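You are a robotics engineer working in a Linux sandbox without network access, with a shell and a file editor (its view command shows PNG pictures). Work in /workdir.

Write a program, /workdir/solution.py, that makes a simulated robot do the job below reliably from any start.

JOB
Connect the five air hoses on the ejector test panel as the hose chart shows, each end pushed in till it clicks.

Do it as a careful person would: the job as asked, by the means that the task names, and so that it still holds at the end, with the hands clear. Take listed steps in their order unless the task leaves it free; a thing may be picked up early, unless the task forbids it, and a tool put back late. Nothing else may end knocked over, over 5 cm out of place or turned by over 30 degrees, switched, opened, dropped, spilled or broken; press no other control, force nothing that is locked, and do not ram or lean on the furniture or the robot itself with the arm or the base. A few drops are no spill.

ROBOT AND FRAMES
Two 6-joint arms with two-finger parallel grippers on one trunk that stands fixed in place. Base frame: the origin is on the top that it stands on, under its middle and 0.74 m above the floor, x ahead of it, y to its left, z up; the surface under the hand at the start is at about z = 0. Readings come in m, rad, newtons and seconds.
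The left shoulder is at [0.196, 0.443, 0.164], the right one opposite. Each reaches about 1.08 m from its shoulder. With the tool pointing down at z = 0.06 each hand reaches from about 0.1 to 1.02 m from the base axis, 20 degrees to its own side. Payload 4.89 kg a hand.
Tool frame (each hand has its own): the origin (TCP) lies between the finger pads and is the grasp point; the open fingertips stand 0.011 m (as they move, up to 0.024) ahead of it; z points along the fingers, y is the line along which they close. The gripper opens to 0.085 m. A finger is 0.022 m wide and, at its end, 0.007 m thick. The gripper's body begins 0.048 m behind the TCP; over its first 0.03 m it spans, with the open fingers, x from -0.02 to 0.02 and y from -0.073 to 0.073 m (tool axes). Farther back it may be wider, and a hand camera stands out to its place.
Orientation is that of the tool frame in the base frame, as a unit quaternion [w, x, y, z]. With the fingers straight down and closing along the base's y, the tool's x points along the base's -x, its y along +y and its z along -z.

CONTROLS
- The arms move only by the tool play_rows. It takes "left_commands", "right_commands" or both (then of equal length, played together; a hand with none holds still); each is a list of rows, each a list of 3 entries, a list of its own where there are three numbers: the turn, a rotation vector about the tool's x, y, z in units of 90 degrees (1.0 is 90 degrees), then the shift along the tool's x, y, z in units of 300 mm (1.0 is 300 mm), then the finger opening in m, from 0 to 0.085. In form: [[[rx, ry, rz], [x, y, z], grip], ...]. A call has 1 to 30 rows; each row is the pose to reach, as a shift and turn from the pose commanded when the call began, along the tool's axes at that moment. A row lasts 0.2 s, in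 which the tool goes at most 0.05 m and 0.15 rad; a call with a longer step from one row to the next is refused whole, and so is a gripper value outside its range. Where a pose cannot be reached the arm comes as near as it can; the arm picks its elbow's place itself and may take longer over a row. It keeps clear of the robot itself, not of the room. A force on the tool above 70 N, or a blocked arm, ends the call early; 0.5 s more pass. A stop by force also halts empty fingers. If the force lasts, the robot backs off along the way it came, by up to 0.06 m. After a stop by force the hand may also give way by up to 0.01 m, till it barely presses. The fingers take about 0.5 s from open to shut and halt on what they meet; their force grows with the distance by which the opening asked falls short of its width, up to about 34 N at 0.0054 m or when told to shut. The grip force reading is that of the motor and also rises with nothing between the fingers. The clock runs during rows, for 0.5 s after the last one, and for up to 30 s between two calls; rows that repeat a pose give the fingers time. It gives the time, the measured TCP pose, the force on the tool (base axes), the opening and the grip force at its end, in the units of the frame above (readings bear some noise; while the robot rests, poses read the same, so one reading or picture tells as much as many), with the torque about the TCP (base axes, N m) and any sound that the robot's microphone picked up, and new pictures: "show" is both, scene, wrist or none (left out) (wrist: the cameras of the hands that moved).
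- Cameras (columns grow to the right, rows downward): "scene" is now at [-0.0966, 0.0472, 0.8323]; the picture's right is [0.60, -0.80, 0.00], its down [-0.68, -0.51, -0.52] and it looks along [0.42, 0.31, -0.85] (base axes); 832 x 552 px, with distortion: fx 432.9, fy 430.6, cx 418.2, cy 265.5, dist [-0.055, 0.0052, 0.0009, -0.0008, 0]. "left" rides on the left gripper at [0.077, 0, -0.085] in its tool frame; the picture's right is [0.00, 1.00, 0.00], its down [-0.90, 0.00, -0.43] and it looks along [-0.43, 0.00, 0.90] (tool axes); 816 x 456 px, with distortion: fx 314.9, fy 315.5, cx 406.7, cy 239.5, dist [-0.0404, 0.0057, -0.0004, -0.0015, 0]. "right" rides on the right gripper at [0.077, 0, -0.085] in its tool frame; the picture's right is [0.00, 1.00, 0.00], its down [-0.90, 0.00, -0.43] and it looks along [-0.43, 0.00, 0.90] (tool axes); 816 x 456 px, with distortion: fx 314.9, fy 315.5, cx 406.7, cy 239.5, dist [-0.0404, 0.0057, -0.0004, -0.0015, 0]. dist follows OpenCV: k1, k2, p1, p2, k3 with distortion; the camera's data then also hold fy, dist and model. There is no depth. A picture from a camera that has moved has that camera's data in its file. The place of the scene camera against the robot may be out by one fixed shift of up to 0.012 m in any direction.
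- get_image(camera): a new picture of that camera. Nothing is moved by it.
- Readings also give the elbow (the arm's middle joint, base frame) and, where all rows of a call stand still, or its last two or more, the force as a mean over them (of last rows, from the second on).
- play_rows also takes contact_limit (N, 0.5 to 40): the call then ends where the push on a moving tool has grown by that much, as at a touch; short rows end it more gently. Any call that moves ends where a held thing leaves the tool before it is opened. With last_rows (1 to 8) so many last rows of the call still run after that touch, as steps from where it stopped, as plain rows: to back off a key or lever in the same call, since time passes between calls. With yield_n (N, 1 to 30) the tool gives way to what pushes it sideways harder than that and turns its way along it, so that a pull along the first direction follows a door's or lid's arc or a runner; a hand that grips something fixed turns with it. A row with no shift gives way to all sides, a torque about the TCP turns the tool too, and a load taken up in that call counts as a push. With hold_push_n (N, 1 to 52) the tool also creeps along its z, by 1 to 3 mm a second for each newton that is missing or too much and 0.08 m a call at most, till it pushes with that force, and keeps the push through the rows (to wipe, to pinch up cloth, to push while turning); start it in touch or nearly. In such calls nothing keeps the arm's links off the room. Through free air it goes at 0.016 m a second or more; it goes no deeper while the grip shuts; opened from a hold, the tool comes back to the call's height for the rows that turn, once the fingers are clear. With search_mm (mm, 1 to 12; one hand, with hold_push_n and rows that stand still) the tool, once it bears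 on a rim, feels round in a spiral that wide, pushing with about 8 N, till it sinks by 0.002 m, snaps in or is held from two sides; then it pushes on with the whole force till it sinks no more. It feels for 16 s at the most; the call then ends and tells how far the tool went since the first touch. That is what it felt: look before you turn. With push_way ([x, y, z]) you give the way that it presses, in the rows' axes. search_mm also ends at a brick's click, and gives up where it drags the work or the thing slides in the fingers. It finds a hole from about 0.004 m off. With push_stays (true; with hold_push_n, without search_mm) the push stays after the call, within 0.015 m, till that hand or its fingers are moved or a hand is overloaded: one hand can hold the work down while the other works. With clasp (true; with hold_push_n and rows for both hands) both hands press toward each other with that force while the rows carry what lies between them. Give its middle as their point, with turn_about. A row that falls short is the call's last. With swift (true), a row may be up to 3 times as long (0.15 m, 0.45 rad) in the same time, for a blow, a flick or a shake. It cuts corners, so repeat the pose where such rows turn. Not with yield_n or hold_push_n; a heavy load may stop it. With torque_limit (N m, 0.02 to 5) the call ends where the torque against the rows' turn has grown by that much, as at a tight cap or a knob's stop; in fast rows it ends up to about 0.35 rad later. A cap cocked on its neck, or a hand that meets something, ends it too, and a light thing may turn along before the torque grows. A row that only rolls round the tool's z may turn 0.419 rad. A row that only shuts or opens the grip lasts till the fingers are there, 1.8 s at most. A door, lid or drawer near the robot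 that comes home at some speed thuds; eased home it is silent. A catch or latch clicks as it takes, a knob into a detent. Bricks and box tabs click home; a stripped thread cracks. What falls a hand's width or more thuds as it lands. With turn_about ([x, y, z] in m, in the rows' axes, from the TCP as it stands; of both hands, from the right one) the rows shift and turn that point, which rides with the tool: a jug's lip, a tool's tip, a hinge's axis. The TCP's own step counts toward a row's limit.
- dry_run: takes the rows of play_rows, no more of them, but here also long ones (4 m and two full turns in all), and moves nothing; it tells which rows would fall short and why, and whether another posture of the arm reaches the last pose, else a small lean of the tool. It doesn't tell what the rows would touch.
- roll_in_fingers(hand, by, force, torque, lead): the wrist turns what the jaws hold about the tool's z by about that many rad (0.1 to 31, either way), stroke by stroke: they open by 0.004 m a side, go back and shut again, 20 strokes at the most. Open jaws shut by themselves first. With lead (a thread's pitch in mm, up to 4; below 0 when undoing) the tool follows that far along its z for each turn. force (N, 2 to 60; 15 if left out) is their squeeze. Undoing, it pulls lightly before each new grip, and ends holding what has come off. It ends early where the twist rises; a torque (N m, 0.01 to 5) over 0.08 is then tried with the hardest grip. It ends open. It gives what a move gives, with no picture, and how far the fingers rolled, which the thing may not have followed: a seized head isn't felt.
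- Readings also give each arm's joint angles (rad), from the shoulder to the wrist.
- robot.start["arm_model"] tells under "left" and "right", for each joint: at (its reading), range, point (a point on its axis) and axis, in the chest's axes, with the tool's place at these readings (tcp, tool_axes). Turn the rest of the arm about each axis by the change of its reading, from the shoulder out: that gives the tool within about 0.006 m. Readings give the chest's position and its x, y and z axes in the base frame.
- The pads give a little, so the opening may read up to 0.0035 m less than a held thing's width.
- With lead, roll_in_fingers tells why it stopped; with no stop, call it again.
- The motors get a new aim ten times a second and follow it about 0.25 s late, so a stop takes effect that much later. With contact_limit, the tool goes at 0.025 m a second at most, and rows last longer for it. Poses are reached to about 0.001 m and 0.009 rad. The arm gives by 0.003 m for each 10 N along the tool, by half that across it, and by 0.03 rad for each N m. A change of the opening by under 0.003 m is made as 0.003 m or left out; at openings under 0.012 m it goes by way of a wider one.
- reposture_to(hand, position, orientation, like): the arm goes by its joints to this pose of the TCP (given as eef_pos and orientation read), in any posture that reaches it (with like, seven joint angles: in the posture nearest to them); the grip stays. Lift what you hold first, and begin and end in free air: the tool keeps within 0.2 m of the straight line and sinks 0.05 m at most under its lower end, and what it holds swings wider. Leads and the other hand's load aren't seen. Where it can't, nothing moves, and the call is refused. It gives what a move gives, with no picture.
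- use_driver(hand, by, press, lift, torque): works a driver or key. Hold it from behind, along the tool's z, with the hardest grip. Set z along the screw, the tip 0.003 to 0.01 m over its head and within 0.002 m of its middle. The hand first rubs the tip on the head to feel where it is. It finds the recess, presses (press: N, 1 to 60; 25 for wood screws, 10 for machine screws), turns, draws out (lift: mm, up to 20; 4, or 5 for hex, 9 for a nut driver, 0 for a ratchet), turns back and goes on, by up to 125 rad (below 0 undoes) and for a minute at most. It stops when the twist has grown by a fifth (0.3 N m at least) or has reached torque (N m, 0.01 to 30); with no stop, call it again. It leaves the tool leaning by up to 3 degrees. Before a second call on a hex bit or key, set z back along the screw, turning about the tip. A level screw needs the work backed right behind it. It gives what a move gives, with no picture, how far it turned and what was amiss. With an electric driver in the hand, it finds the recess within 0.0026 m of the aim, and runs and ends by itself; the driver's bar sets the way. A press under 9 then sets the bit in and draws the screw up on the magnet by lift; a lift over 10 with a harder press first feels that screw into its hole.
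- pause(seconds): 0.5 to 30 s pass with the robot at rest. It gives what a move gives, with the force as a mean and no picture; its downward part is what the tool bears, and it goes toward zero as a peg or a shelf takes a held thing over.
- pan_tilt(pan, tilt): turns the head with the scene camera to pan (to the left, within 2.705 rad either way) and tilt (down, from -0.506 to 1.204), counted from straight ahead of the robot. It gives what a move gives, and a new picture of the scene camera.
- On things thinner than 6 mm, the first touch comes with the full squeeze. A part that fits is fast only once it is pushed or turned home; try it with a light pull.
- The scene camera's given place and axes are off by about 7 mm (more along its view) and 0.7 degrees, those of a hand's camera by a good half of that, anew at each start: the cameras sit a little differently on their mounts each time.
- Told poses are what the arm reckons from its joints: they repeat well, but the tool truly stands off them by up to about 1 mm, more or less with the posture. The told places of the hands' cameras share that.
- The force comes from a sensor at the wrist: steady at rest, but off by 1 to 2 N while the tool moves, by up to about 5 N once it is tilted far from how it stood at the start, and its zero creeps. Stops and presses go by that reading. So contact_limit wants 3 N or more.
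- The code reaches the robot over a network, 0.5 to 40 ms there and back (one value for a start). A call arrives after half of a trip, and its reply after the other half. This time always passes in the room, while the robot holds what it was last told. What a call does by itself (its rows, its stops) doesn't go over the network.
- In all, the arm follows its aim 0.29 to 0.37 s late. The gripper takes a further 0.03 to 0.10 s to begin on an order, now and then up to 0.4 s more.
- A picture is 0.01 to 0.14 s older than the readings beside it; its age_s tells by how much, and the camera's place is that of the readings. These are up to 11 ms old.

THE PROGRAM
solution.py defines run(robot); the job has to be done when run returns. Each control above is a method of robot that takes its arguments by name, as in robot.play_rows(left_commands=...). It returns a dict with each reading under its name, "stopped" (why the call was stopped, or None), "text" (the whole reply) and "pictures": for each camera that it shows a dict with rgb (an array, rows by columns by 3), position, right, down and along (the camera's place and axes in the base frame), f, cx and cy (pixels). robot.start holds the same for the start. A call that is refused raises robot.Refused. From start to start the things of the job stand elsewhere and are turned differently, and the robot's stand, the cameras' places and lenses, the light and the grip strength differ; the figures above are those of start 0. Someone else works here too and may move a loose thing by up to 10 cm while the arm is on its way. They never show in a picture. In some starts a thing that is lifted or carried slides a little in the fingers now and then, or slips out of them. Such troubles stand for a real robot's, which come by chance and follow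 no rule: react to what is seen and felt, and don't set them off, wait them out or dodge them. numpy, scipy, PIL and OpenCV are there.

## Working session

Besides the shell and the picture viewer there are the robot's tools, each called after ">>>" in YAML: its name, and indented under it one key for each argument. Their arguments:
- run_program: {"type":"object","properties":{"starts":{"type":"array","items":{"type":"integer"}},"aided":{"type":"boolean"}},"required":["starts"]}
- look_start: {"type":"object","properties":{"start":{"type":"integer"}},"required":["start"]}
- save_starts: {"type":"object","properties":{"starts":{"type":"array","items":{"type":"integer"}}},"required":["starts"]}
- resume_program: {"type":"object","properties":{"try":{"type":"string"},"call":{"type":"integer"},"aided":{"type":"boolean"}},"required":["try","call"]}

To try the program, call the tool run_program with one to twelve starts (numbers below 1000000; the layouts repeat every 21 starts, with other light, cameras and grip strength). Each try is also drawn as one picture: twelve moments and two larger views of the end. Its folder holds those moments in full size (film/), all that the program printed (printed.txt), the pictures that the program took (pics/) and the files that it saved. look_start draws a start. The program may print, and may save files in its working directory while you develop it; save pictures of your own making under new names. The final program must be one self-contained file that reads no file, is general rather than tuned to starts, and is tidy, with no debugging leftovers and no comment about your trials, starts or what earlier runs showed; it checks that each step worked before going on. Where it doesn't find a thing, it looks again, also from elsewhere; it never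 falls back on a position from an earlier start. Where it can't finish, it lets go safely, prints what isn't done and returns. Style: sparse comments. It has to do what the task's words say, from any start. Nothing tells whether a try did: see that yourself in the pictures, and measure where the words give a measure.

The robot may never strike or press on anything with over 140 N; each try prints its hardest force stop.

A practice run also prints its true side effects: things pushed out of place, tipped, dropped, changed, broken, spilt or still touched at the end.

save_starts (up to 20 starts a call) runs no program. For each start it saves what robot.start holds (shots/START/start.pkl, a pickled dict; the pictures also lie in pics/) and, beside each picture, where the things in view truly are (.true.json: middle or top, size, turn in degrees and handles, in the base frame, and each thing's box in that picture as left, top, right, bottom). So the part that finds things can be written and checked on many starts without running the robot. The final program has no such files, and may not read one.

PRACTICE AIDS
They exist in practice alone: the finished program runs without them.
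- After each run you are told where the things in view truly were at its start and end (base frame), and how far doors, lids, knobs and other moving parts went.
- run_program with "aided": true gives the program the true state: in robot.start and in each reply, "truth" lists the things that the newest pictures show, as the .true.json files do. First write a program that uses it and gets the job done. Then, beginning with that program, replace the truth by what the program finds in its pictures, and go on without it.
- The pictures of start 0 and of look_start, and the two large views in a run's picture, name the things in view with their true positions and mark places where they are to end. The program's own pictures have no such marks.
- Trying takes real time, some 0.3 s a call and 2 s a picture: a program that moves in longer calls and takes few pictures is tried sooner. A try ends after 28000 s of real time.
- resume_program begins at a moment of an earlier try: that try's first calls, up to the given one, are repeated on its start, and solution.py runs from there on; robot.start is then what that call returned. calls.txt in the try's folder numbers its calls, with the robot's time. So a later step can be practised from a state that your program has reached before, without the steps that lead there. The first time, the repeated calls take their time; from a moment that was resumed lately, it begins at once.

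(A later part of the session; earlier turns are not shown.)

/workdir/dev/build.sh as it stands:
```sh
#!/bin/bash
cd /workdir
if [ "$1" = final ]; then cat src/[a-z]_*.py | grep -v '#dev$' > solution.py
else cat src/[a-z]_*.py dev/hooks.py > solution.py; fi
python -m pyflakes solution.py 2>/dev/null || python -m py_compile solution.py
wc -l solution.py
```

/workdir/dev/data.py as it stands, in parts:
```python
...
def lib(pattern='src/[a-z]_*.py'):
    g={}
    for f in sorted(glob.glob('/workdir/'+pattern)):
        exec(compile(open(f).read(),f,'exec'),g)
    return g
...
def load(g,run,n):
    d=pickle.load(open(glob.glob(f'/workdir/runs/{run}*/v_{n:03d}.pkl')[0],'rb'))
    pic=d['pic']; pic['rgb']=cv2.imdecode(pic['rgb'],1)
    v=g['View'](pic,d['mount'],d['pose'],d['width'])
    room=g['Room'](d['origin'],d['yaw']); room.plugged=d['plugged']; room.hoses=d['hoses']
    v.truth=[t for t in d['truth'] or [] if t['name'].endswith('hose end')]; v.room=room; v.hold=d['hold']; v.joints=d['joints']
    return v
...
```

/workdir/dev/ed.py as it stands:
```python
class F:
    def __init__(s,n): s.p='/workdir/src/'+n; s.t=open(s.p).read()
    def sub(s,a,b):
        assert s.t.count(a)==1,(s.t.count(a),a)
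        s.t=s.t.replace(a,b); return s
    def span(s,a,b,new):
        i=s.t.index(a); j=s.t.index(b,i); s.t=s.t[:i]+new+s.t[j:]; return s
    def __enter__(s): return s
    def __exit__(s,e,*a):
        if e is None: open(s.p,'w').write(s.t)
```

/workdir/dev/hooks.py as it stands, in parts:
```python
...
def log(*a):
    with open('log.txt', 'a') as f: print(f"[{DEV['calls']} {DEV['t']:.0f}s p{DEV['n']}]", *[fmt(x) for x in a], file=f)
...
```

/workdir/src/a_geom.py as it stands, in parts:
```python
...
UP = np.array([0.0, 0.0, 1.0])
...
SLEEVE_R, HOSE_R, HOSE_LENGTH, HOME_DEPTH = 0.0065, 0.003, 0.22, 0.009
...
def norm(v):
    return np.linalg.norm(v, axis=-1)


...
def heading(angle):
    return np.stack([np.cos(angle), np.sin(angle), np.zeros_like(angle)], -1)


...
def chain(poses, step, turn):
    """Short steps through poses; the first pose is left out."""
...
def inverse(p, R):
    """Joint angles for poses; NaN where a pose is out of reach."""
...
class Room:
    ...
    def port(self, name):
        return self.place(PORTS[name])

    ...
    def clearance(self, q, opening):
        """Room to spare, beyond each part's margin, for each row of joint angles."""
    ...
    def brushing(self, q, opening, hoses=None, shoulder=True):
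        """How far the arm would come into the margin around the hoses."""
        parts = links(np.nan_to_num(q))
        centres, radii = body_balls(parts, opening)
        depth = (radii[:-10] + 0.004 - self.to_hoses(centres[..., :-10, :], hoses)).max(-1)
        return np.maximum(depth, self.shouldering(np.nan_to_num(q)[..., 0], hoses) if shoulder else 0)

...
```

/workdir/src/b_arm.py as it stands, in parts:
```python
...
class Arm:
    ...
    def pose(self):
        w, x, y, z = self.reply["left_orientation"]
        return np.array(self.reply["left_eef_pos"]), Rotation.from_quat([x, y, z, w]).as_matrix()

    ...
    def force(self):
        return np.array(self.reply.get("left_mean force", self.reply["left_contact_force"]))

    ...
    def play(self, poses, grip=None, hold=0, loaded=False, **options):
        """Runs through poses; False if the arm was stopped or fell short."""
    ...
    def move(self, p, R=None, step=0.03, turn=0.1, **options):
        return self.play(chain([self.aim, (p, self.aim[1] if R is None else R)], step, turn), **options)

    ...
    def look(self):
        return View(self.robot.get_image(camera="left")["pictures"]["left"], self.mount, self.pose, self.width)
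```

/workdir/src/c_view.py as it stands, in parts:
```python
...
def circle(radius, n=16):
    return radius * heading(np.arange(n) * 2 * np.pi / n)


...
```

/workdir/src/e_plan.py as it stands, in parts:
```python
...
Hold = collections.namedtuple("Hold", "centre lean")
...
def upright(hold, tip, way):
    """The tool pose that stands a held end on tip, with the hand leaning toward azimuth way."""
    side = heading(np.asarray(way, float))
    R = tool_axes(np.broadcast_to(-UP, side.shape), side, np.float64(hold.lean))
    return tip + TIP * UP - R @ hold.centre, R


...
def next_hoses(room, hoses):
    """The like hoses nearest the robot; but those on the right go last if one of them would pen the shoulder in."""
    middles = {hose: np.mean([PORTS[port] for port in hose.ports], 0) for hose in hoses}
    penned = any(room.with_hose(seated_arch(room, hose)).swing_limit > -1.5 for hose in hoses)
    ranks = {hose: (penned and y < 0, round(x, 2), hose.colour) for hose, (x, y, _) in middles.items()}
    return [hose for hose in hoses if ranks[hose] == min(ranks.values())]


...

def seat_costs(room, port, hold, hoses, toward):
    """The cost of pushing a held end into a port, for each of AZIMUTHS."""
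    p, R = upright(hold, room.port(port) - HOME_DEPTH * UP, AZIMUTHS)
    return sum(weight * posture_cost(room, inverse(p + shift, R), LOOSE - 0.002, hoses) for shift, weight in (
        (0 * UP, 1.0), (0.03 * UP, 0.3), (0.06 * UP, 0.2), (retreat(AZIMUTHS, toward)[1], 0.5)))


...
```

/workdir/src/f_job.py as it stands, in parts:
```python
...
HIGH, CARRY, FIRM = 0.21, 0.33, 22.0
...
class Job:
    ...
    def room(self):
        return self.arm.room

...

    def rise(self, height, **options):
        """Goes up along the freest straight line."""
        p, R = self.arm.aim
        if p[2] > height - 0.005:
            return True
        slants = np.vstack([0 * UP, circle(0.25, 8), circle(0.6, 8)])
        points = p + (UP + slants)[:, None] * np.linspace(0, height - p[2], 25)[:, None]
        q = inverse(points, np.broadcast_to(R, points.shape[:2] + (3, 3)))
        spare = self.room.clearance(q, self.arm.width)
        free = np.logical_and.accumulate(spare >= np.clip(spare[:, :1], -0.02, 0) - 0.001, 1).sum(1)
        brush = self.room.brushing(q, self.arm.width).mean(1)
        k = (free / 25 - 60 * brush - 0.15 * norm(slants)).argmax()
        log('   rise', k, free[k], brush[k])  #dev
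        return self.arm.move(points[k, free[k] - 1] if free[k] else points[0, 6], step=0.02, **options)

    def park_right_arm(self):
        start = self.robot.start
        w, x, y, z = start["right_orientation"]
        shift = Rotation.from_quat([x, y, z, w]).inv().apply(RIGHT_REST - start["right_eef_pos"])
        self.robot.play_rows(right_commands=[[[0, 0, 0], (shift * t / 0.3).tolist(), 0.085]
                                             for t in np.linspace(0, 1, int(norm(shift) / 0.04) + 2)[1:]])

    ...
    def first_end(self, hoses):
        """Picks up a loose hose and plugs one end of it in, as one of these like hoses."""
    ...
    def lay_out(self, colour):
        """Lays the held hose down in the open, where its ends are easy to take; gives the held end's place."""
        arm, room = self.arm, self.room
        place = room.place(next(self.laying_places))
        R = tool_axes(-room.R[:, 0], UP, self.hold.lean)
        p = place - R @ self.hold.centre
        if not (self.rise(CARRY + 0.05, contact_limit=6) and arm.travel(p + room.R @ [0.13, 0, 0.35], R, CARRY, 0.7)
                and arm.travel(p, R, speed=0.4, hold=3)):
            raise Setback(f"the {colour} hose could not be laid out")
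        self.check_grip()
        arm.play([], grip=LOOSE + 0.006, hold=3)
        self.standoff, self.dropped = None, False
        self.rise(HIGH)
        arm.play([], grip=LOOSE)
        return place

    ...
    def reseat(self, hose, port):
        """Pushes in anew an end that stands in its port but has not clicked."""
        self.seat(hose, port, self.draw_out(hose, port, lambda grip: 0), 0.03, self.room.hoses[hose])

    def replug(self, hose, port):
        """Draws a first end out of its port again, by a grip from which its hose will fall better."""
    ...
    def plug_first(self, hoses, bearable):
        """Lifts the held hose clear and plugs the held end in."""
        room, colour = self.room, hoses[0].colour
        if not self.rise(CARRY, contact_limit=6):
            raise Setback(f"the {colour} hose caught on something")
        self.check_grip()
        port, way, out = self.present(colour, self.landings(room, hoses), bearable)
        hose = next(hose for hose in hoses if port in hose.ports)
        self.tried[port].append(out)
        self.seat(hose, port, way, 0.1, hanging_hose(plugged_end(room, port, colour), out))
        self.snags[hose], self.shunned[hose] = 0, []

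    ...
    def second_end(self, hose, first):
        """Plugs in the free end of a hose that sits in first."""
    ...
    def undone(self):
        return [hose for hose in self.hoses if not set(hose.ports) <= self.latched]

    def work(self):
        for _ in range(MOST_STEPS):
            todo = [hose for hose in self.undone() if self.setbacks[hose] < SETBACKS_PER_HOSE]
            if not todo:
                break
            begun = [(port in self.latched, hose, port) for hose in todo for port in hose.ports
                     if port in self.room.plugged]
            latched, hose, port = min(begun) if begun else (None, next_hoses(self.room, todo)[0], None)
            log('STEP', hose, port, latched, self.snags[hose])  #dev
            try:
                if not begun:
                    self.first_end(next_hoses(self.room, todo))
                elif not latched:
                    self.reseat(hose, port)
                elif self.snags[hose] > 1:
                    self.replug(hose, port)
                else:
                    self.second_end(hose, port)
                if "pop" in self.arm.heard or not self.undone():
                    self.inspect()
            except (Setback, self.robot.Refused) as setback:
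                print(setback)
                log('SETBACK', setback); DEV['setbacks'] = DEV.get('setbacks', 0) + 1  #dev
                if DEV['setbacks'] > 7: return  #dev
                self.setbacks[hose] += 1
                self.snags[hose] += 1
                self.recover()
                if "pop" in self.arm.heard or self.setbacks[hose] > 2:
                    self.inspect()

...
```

View /workdir/dev/m1.png

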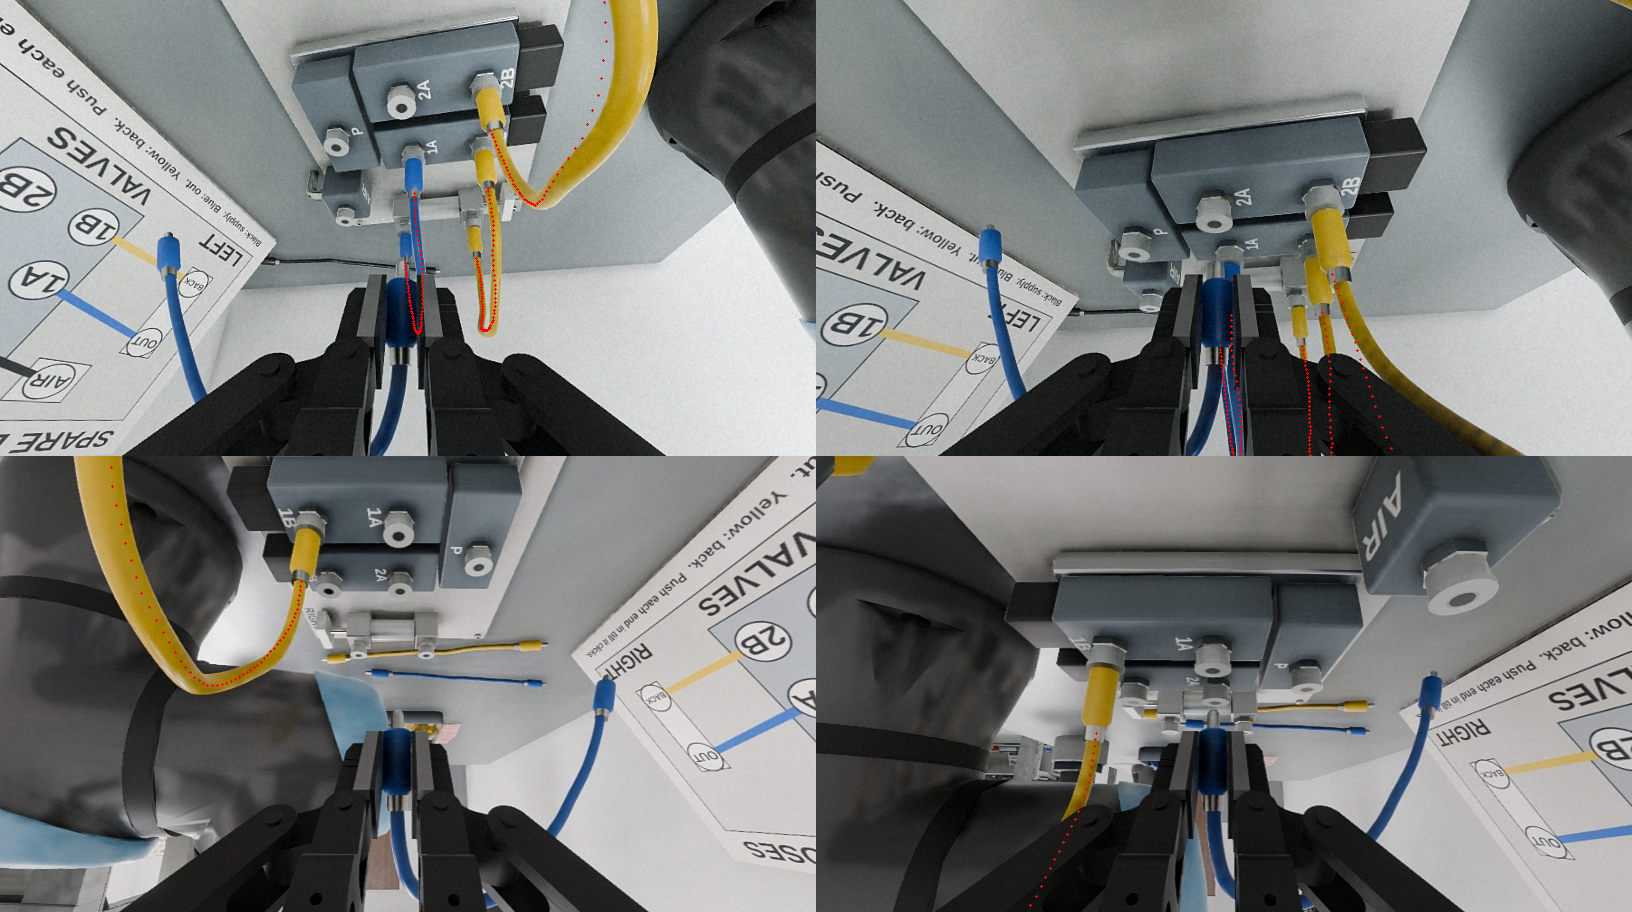

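```bash
cd /workdir/dev; cat > t44.py <<'E'
from data import *
import re
g=lib('src/[a-e]_*.py'); globals().update(g)
np.set_printoptions(precision=3,suppress=True,linewidth=190)
out=[]
for d in sorted(sum([glob.glob(f'/workdir/runs/{r}*') for r in sys.argv[1:]],[])):
    L=open(d+'/log.txt').read().split('\n')
    for i,l in enumerate(L):
        m=re.match(r'\[(\d+) \S+ p(\d+)\]   seat (.*) way (\S+)',l)
        if not m: continue
        rest=[]
        for x in L[i+1:]:
            if 'STEP' in x or 'traced' in x: break
            rest.append(x)
        r=[x for x in rest if ' rise ' in x]
        if not r: continue
        p=pickle.load(open(f'{d}/v_{int(m.group(2)):03d}.pkl','rb')); room=Room(p['origin'],p['yaw']); port=m.group(3); way=np.radians(float(m.group(4)))
        hoses=[v for k,v in p['hoses'].items() if port not in (k[1] if isinstance(k[1],tuple) else k)]
        hold=Hold(*p['hold']); P,R=upright(hold,room.port(port)-HOME_DEPTH*UP,way)
        b=[float(room.brushing(inverse(P+s,R),0.024,hoses,shoulder=False)) for s in (0*UP,0.032*heading(way)+0.012*UP)]
        out.append((max(b),b,d[-12:],m.group(1),port,round(np.degrees(way)),round(hold.lean,2),r[0].split()[-1],'POP' if any('pop' in x for x in rest if '!!' in x) else ''))
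out.sort(key=lambda o:-o[0])
print(len(out))
for o in out[:40]: print(np.array(o[1]),*o[2:])
print([o for o in out[40:] if o[-1]])
E
python t44.py 026 029 031 037 043
```

```text
277
[0.026 0.014] 043_start141 629 2A 20 0.61 0.0081 
[0.013 0.018] 031_start120 622 2B 10 0.6 0.0036 
[0.001 0.018] 043_start146 513 2B -20 0.62 0.0046 
[0.009 0.017] 043_start130 262 1A -100 0.61 0.0033 
[0.011 0.017] 043_start141 464 2B 10 0.61 0.0031 
[0.003 0.017] /026_start15 321 P 80 0.95 0.0054 
[0.01  0.016] 037_start113 500 AIR 110 0.78 0.0071 
[0.    0.015] /029_start19 544 P 80 0.96 0.0027 
[0.007 0.015] 043_start130 370 2A -100 0.61 0.0049 POP
[0.011 0.015] 037_start112 520 AIR 110 0.79 0.0023 
[0.002 0.014] 043_start146 201 1A 90 0.78 0.0042 POP
[0.01  0.014] 043_start134 478 AIR 110 0.79 0.0033 
[0.014 0.   ] 031_start109 475 AIR 90 0.79 0.0000 
[0.002 0.014] /026_start20 471 2B -20 0.61 0.0017 
[0.013 0.   ] /026_start20 637 2A -30 0.61 0.0003 POP
[0.009 0.013] /026_start20 211 1A 90 0.78 0.0051 
[0.013 0.   ] 043_start131 481 AIR 100 0.78 0.0000 
[0.012 0.012] 031_start120 422 AIR 110 0.96 0.0020 
[0.01  0.012] /029_start14 485 AIR 110 0.96 0.0016 
[0.011 0.   ] /026_start20 325 AIR 80 0.61 0.0000 
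[0.01 0.  ] /026_start15 823 2A -30 0.61 0.0005 
[0.01 0.  ] /026_start15 707 2A -30 0.61 0.0007 POP
[0.    0.009] 043_start141 315 P 70 0.96 0.0016 
[0.009 0.   ] /029_start14 266 2A 80 0.79 0.0000 
[0.008 0.   ] /029_start18 252 2A 80 0.78 0.0002 
[0.007 0.   ] /026_start10 258 LEFT OUT 130 0.78 0.0022 
[0.007 0.   ] /029_start16 257 RIGHT OUT -130 0.78 0.0000 
[0.007 0.   ] /029_start13 270 2A 80 0.79 0.0000 
[0.007 0.   ] 031_start110 469 AIR 90 0.78 0.0000 
[0.006 0.   ] /029_start19 275 RIGHT OUT -130 0.78 0.0000 
[0.    0.005] /026_start15 541 2B -20 0.61 0.0003 
[0.005 0.   ] 043_start130 536 RIGHT OUT 80 0.61 0.0000 
[0.004 0.   ] 043_start130 426 RIGHT OUT -120 0.61 0.0000 
[0.003 0.   ] 037_start112 417 1A -20 0.61 0.0000 
[0.002 0.   ] 031_start109 262 2A 70 0.61 0.0000 
[0.001 0.   ] 037_start111 154 1B -20 0.62 0.0000 
[0.001 0.   ] 043_start146 629 RIGHT OUT -120 0.61 0.0000 
[0.    0.001] /029_start18 360 LEFT OUT -90 0.61 0.0001 
[0.001 0.   ] /029_start19 320 2A 70 0.61 0.0000 
[0. 0.] /026_start15 660 RIGHT OUT -120 0.6 0.0000 
[]
```

```bash
cd /workdir; sed -n '388,394p' runs/043_start130/calls.txt | cut -c1-150; cat > dev/s1.py <<'E'
ims = []
p, R = arm.aim
goal = np.array([0.3595, 0.2838, 0.2096])
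z = arm.force
for t in np.linspace(0, 1, 9):
    arm.move(p + (goal - p) * t, R, step=0.01, hold=3, loaded=True)
    log('at', t, arm.pose[0], arm.force - z, np.array(arm.reply['left_moment']), arm.heard)
    ims.append(arm.look().rgb)
    if t in (0, 0.5): cv2.imwrite(f'scene{t}.png', robot.get_image(camera='scene')['pictures']['scene']['rgb'][:, :, ::-1])
cv2.imwrite('sheet.png', cv2.resize(np.vstack([np.hstack(ims[i:i + 3]) for i in (0, 3, 6)]), None, fx=0.7, fy=0.7)[:, :, ::-1])
E
cd dev; python resume.py 043_start130 96 s1.py
```

```text
388 733.6 s play_rows
389 734.7 s play_rows
390 736.3 s play_rows
391 738.2 s play_rows
392 740.4 s play_rows
393 743.1 s play_rows
394 743.2 s get_image
1893 solution.py
```

>>> resume_program:
  try: "043_start130"
  call: 391
  aided: true

```text
start 130: the program ran to its end; ended at 754 s after 20 calls; force stops 0; side effects: none; picture: runs/044_start130/film.png
truly, at the start (base frame, m): black hose middle [0.466, 0.7, 0.004]; black hose end middle [0.339, 0.744, 0.007], turned -108.0 degrees; black hose end middle [0.595, 0.662, 0.007], turned -108.0 degrees; blue hose middle [0.3, 0.664, 0.008]; blue hose end middle [0.18, 0.725, 0.007], turned 61.0 degrees; blue hose end middle [0.421, 0.606, 0.007], turned 66.0 degrees; yellow hose middle [0.312, 0.657, 0.004]; yellow hose end middle [0.178, 0.645, 0.007], turned -83.0 degrees; yellow hose end middle [0.445, 0.67, 0.007], turned -86.0 degrees; blue hose middle [0.302, 0.126, 0.004]; blue hose end middle [0.18, 0.182, 0.006], turned -114.0 degrees; blue hose end middle [0.426, 0.075, 0.006], turned -114.0 degrees; yellow hose middle [0.403, 0.15, 0.004]; yellow hose end middle [0.281, 0.205, 0.007], turned -113.0 degrees; yellow hose end middle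 [0.528, 0.101, 0.007], turned -113.0 degrees; hose chart middle [0.642, 0.402, 0.133], turned -90.0 degrees
truly, at the end (base frame, m): black hose middle [0.466, 0.7, 0.004]; black hose end middle [0.339, 0.744, 0.007], turned -108.0 degrees; black hose end middle [0.595, 0.662, 0.007], turned -108.0 degrees; blue hose middle [0.328, 0.484, 0.136]; blue hose end middle [0.32, 0.426, 0.069], turned 112.0 degrees; blue hose end middle [0.345, 0.537, 0.063], turned -117.0 degrees; yellow hose middle [0.269, 0.304, 0.118]; yellow hose end middle [0.27, 0.377, 0.071], turned 135.0 degrees; yellow hose end middle [0.273, 0.245, 0.031], turned -134.0 degrees; blue hose middle [0.397, 0.399, 0.099]; blue hose end middle [0.32, 0.379, 0.069], turned -23.0 degrees; blue hose end middle [0.486, 0.423, 0.016], turned -126.0 degrees; yellow hose middle [0.275, 0.482, 0.137]; yellow hose end middle [0.27, 0.426, 0.069], turned 67.0 degrees; yellow hose end middle [0.275, 0.538, 0.063], turned -21.0 degrees; hose chart middle [0.642, 0.402, 0.133], turned -90.0 degrees
```

```bash
cd /workdir; cut -c1-170 runs/044_start130/log.txt
```

```text
[1 740s p0] at 0.0000 [0.312  0.3308 0.0981] [-0.11 -0.21 -0.17] [ 0.34 -0.07 -0.11] set()
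[3 742s p1] at 0.1250 [0.3179 0.3253 0.1102] [ 0.57  0.84 -6.78] [ 0.5  -0.47 -0.17] set()
[5 743s p2]       !! None (heard: pop) [0.3241 0.319  0.1263] F [-1.12  0.37 -5.23] M [ 0.3  -0.15 -0.18]
[5 743s p2] at 0.2500 [0.3241 0.319  0.1263] [-0.52  0.97 -3.43] [ 0.3  -0.15 -0.18] {'pop'}
[7 745s p3] at 0.3750 [0.3299 0.3131 0.1403] [-0.1  -0.3  -0.67] [ 0.39 -0.07 -0.09] {'pop'}
[9 747s p4] at 0.5000 [0.3359 0.3067 0.1535] [-0.32 -0.31 -0.53] [ 0.36 -0.07 -0.11] {'pop'}
[11 749s p5] at 0.6250 [0.3418 0.3014 0.1678] [-0.43 -0.82 -0.34] [ 0.42 -0.1  -0.11] {'pop'}
[13 751s p6] at 0.7500 [0.3473 0.2952 0.1813] [-0.63 -0.41 -0.54] [ 0.39 -0.12 -0.16] {'pop'}
[15 752s p7] at 0.8750 [0.3535 0.2893 0.1957] [-0.89 -0.22 -0.31] [ 0.32 -0.14 -0.16] {'pop'}
[17 754s p8] at 1.0000 [0.3595 0.2839 0.2092] [-0.27 -0.42 -0.38] [ 0.38 -0.07 -0.1 ] {'pop'}
```

View /workdir/runs/044_start130/sheet.png

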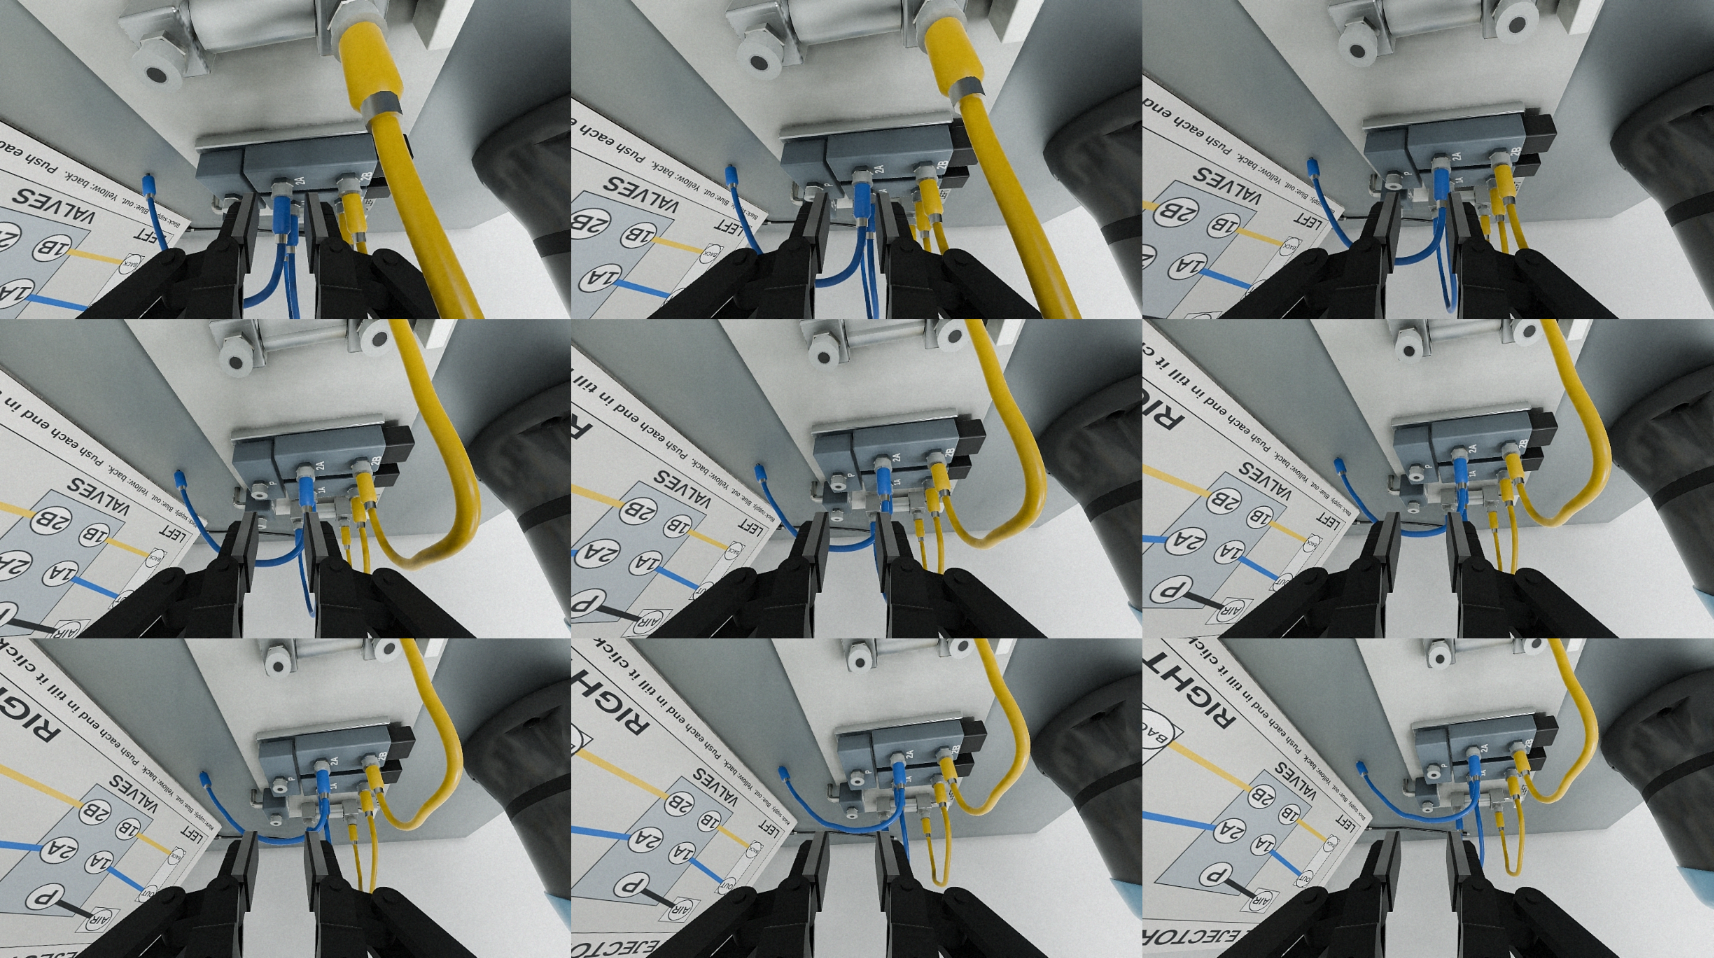

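```bash
cd /workdir/dev; cat > /tmp/e4.py <<'E'
from ed import F
with F('e_plan.py') as f:
    f.sub('''def seat_costs(''','''def exits(room, p, R, opening, height):
    """Unlike ways up to height, best first; each is a step aside, out from under any hose, and a straight rise."""
    def survey(starts, shifts, n):
        points = starts + shifts[:, None] * np.linspace(0, 1, n)[:, None]
        q = inverse(points, np.broadcast_to(R, points.shape[:2] + (3, 3)))
        free = np.logical_and.accumulate(room.clearance(q, opening) >= least, 1).sum(1)
        return points, free, room.brushing(q, opening)

    least = np.clip(room.clearance(inverse(p, R), opening), -0.02, 0) - 0.001
    steps = np.vstack([0 * UP, circle(0.02, 12), circle(0.04, 12)])
    slants, ways = np.vstack([0 * UP, circle(0.25, 8), circle(0.6, 8)]), []
    for step, _, room_aside, pressed in zip(steps, *survey(p, steps, 7)):
        if room_aside == 7 or not step.any():
            points, free, brush = survey(p + step, (UP + slants) * (height - p[2]), 25)
            costs = 120 * brush.mean(1) + 0.15 * norm(slants) - free / 25
            k = costs.argmin()
            ways.append((costs[k] + 4 * norm(step) + 30 * (pressed.max() - pressed[0]),
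                         step, points[k, free[k] - 1] if free[k] else points[0, 6]))
    ways.sort(key=lambda way: way[0])
    log('   exits', [(round(c, 2), s[:2]) for c, s, _ in ways[:3]])  #dev
    return [[(p + step, R), (top, R)] for k, (_, step, top) in enumerate(ways)
            if all(norm(step - other) > 0.015 for _, other, _ in ways[:k])]


def seat_costs(''')
with F('f_job.py') as f:
    f.span('''    def rise(self, height, **options):''','''    def park_right_arm''','''    def rise(self, height, limit=3.5):
        """Goes up, feeling for hoses on the way; False if every way is barred."""
        arm, start = self.arm, self.arm.aim
        if start[0][2] > height - 0.005:
            return True
        for way in exits(self.room, *start, arm.width, height)[:4]:
            if arm.play(chain([start, *way], 0.01, 0.1), contact_limit=limit):
                return True
            log('   rise barred', arm.pose[0], arm.load)  #dev
            passed = arm.pose[0][2] > start[0][2] + 0.002
            arm.play(chain([arm.aim, *way[:int(passed)], start], 0.01, 0.1), contact_limit=10)
            start = arm.aim
        return False

''')
    f.sub("self.rise(CARRY + 0.05, contact_limit=6)","self.rise(CARRY + 0.05, 6)")
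    f.sub("self.rise(CARRY, contact_limit=6)","self.rise(CARRY, 6)")
    f.span('''            begun = [(port in self.latched''','''                if "pop" in self.arm.heard or not self.undone():''','''            hoses = next_hoses(self.room, [hose for hose in todo if hose in self.room.hoses] or todo)
            hose = hoses[0]
            ports = sorted((port for port in hose.ports if port in self.room.plugged), key=self.latched.__contains__)
            log('STEP', hose, ports, self.snags[hose])  #dev
            try:
                if not ports:
                    self.first_end(hoses)
                elif ports[0] not in self.latched:
                    self.reseat(hose, ports[0])
                elif self.snags[hose] > 1:
                    self.replug(hose, ports[0])
                else:
                    self.second_end(hose, ports[0])
''')
E
PYTHONPATH=. python /tmp/e4.py; grep -n "self.rise(" ../src/f_job.py
```

```text
138:        self.rise(HIGH)
332:        if not (self.rise(CARRY + 0.05, 6) and arm.travel(p + room.R @ [0.13, 0, 0.35], R, CARRY, 0.7)
338:        self.rise(HIGH)
352:        self.rise(HIGH)
398:        if not self.rise(CARRY, 6):
597:        self.rise(HIGH)
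610:        self.rise(HIGH)
```

```bash
cd /workdir/dev; cat > /tmp/e5.py <<'E'
from ed import F
with F('e_plan.py') as f:
    f.span('''def exits(''','''def seat_costs(''','''def exits(room, p, R, opening, height):
    """Yields ways up to height, best first: a step aside, out from under any hose, and a straight rise."""
    least = np.clip(room.clearance(inverse(p, R), opening), -0.02, 0) - 0.001
    slants = np.vstack([0 * UP, circle(0.25, 8), circle(0.6, 8)])

    def lines(start, shifts, n):
        points = start + shifts[:, None] * np.linspace(0, 1, n)[:, None]
        q = inverse(points, np.broadcast_to(R, points.shape[:2] + (3, 3)))
        free = np.logical_and.accumulate(room.clearance(q, opening) >= least, 1).sum(1)
        return points, free, room.brushing(q, opening)

    def way(step, pressed):
        points, free, brush = lines(p + step, (UP + slants) * (height - p[2]), 20)
        costs = 1 - free / 20 + 120 * brush.mean(1) + 0.15 * norm(slants)
        k = costs.argmin()
        return costs[k] + 4 * norm(step) + 30 * pressed, step, points[k, free[k] - 1] if free[k] else points[0, 5]

    ways = [way(0 * UP, 0)]
    if ways[0][0] < 0.1:
        yield [(ways.pop()[2], R)]
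    steps = np.vstack([circle(0.02, 12), circle(0.04, 12)])
    ways += [way(step, brush.max() - brush[0]) for step, _, free, brush in zip(steps, *lines(p, steps, 7)) if free == 7]
    while ways:
        cost, step, top = min(ways, key=lambda way: way[0])
        log('   exit', cost, step, top - p - step)  #dev
        yield [(p + step, R), (top, R)]
        ways = [way for way in ways if norm(way[1] - step) > 0.015]


''')
with F('f_job.py') as f:
    f.span('''        for way in exits(self.room''','''        return False

    def park''','''        for way in itertools.islice(exits(self.room, *start, arm.width, height), 4):
            if arm.play(chain([arm.aim, *way], 0.01, 0.1), contact_limit=limit):
                return True
            log('   rise barred', arm.pose[0], arm.force)  #dev
            back = way[:-1] if arm.pose[0][2] > start[0][2] + 0.002 else []
            arm.play(chain([arm.aim, *back, start], 0.01, 0.1), contact_limit=10)
''')
E
PYTHONPATH=. python /tmp/e5.py; cat > t45.py <<'E'
from data import *
import re,time
g=lib('src/[a-e]_*.py'); g['log']=lambda *a: print('    ',*a); globals().update(g)
np.set_printoptions(precision=3,suppress=True,linewidth=190)
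for d in sys.argv[1:]:
    d='/workdir/runs/'+d
    F={int(l.split()[0]):np.array(l.split()[1:-1],float) for l in open(d+'/force.txt')}
    for l in open(d+'/log.txt'):
        m=re.match(r'\[(\d+) \S+ p(\d+)\]    rise (\d+) (\d+) (\S+)',l)
        if m and float(m.group(5))>0.0015:
            p=pickle.load(open(f'{d}/v_{int(m.group(2))+1:03d}.pkl','rb')); room=Room(p['origin'],p['yaw']); room.hoses=p['hoses']; room.plugged=p['plugged']
            f=F.get(int(m.group(1)))
            if f is None: continue
            print(d[-12:],l.strip(),f[4:7]); t=time.time()
            list(itertools.islice(exits(room,f[4:7],f[7:16].reshape(3,3),f[2],0.21),2)); print('     t',round(time.time()-t,2))
E
python t45.py 043_start130 043_start146 043_start141 037_start113 | head -90
```

```text
043_start130 [216 399s p55]    rise 8 25 0.0034 [0.26  0.58  0.092]
        exit 0.40678638512201265 [0.017 0.01  0.   ] [0.    0.    0.118]
        exit 0.43563706333157115 [ 0.017 -0.01   0.   ] [-0.     0.     0.118]
     t 0.24
043_start130 [282 547s p71]    rise 10 25 0.0033 [0.313 0.38  0.099]
        exit 0.2589998100441364 [0.04 0.   0.  ] [-0.     0.     0.111]
        exit 0.2989434410624455 [0.035 0.02  0.   ] [0.    0.    0.111]
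     t 0.29
043_start130 [390 738s p96]    rise 16 25 0.0049 [0.312 0.331 0.098]
        exit 0.333167170704578 [ 0.035 -0.02   0.   ] [0.    0.    0.112]
        exit 0.34510683070359427 [0.04 0.   0.  ] [-0.     0.     0.112]
     t 0.41
043_start130 [656 1241s p171]    rise 1 25 0.0073 [0.278 0.416 0.106]
        exit 0.7101167852537345 [-0.01  -0.017  0.   ] [0.    0.062 0.104]
        exit 0.7701459556700391 [-0.02  0.    0.  ] [0.018 0.018 0.104]
     t 0.16Traceback (most recent call last):
  File "/workdir/dev/t45.py", line 11, in <module>
    p=pickle.load(open(f'{d}/v_{int(m.group(2))+1:03d}.pkl','rb')); room=Room(p['origin'],p['yaw']); room.hoses=p['hoses']; room.plugged=p['plugged']
                  ~~~~^^^^^^^^^^^^^^^^^^^^^^^^^^^^^^^^^^^^^^^^^^^
FileNotFoundError: [Errno 2] No such file or directory: '/workdir/runs/043_start130/v_180.pkl'
```

```bash
cd /workdir; ls; ls runs | tail -20; wc -l src/*.py; cat dev/build.sh
```

```text
__pycache__
dev
pics
runs
shots
solution.py
src
start0
032_start125
033_start125
034_start125
035_start125
036_start125
037_start111
037_start112
037_start113
038_start113
039_start113
040_start113
041_start113
042_start127
043_start130
043_start131
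043_start134
043_start141
043_start146
043_start148
044_start130
  325 src/a_geom.py
  102 src/b_arm.py
  192 src/c_view.py
  243 src/d_find.py
  312 src/e_plan.py
  689 src/f_job.py
 1863 total
#!/bin/bash
cd /workdir
if [ "$1" = final ]; then cat src/[a-z]_*.py | grep -v '#dev$' > solution.py
else cat src/[a-z]_*.py dev/hooks.py > solution.py; fi
python -m pyflakes solution.py 2>/dev/null || python -m py_compile solution.py
wc -l solution.py
```

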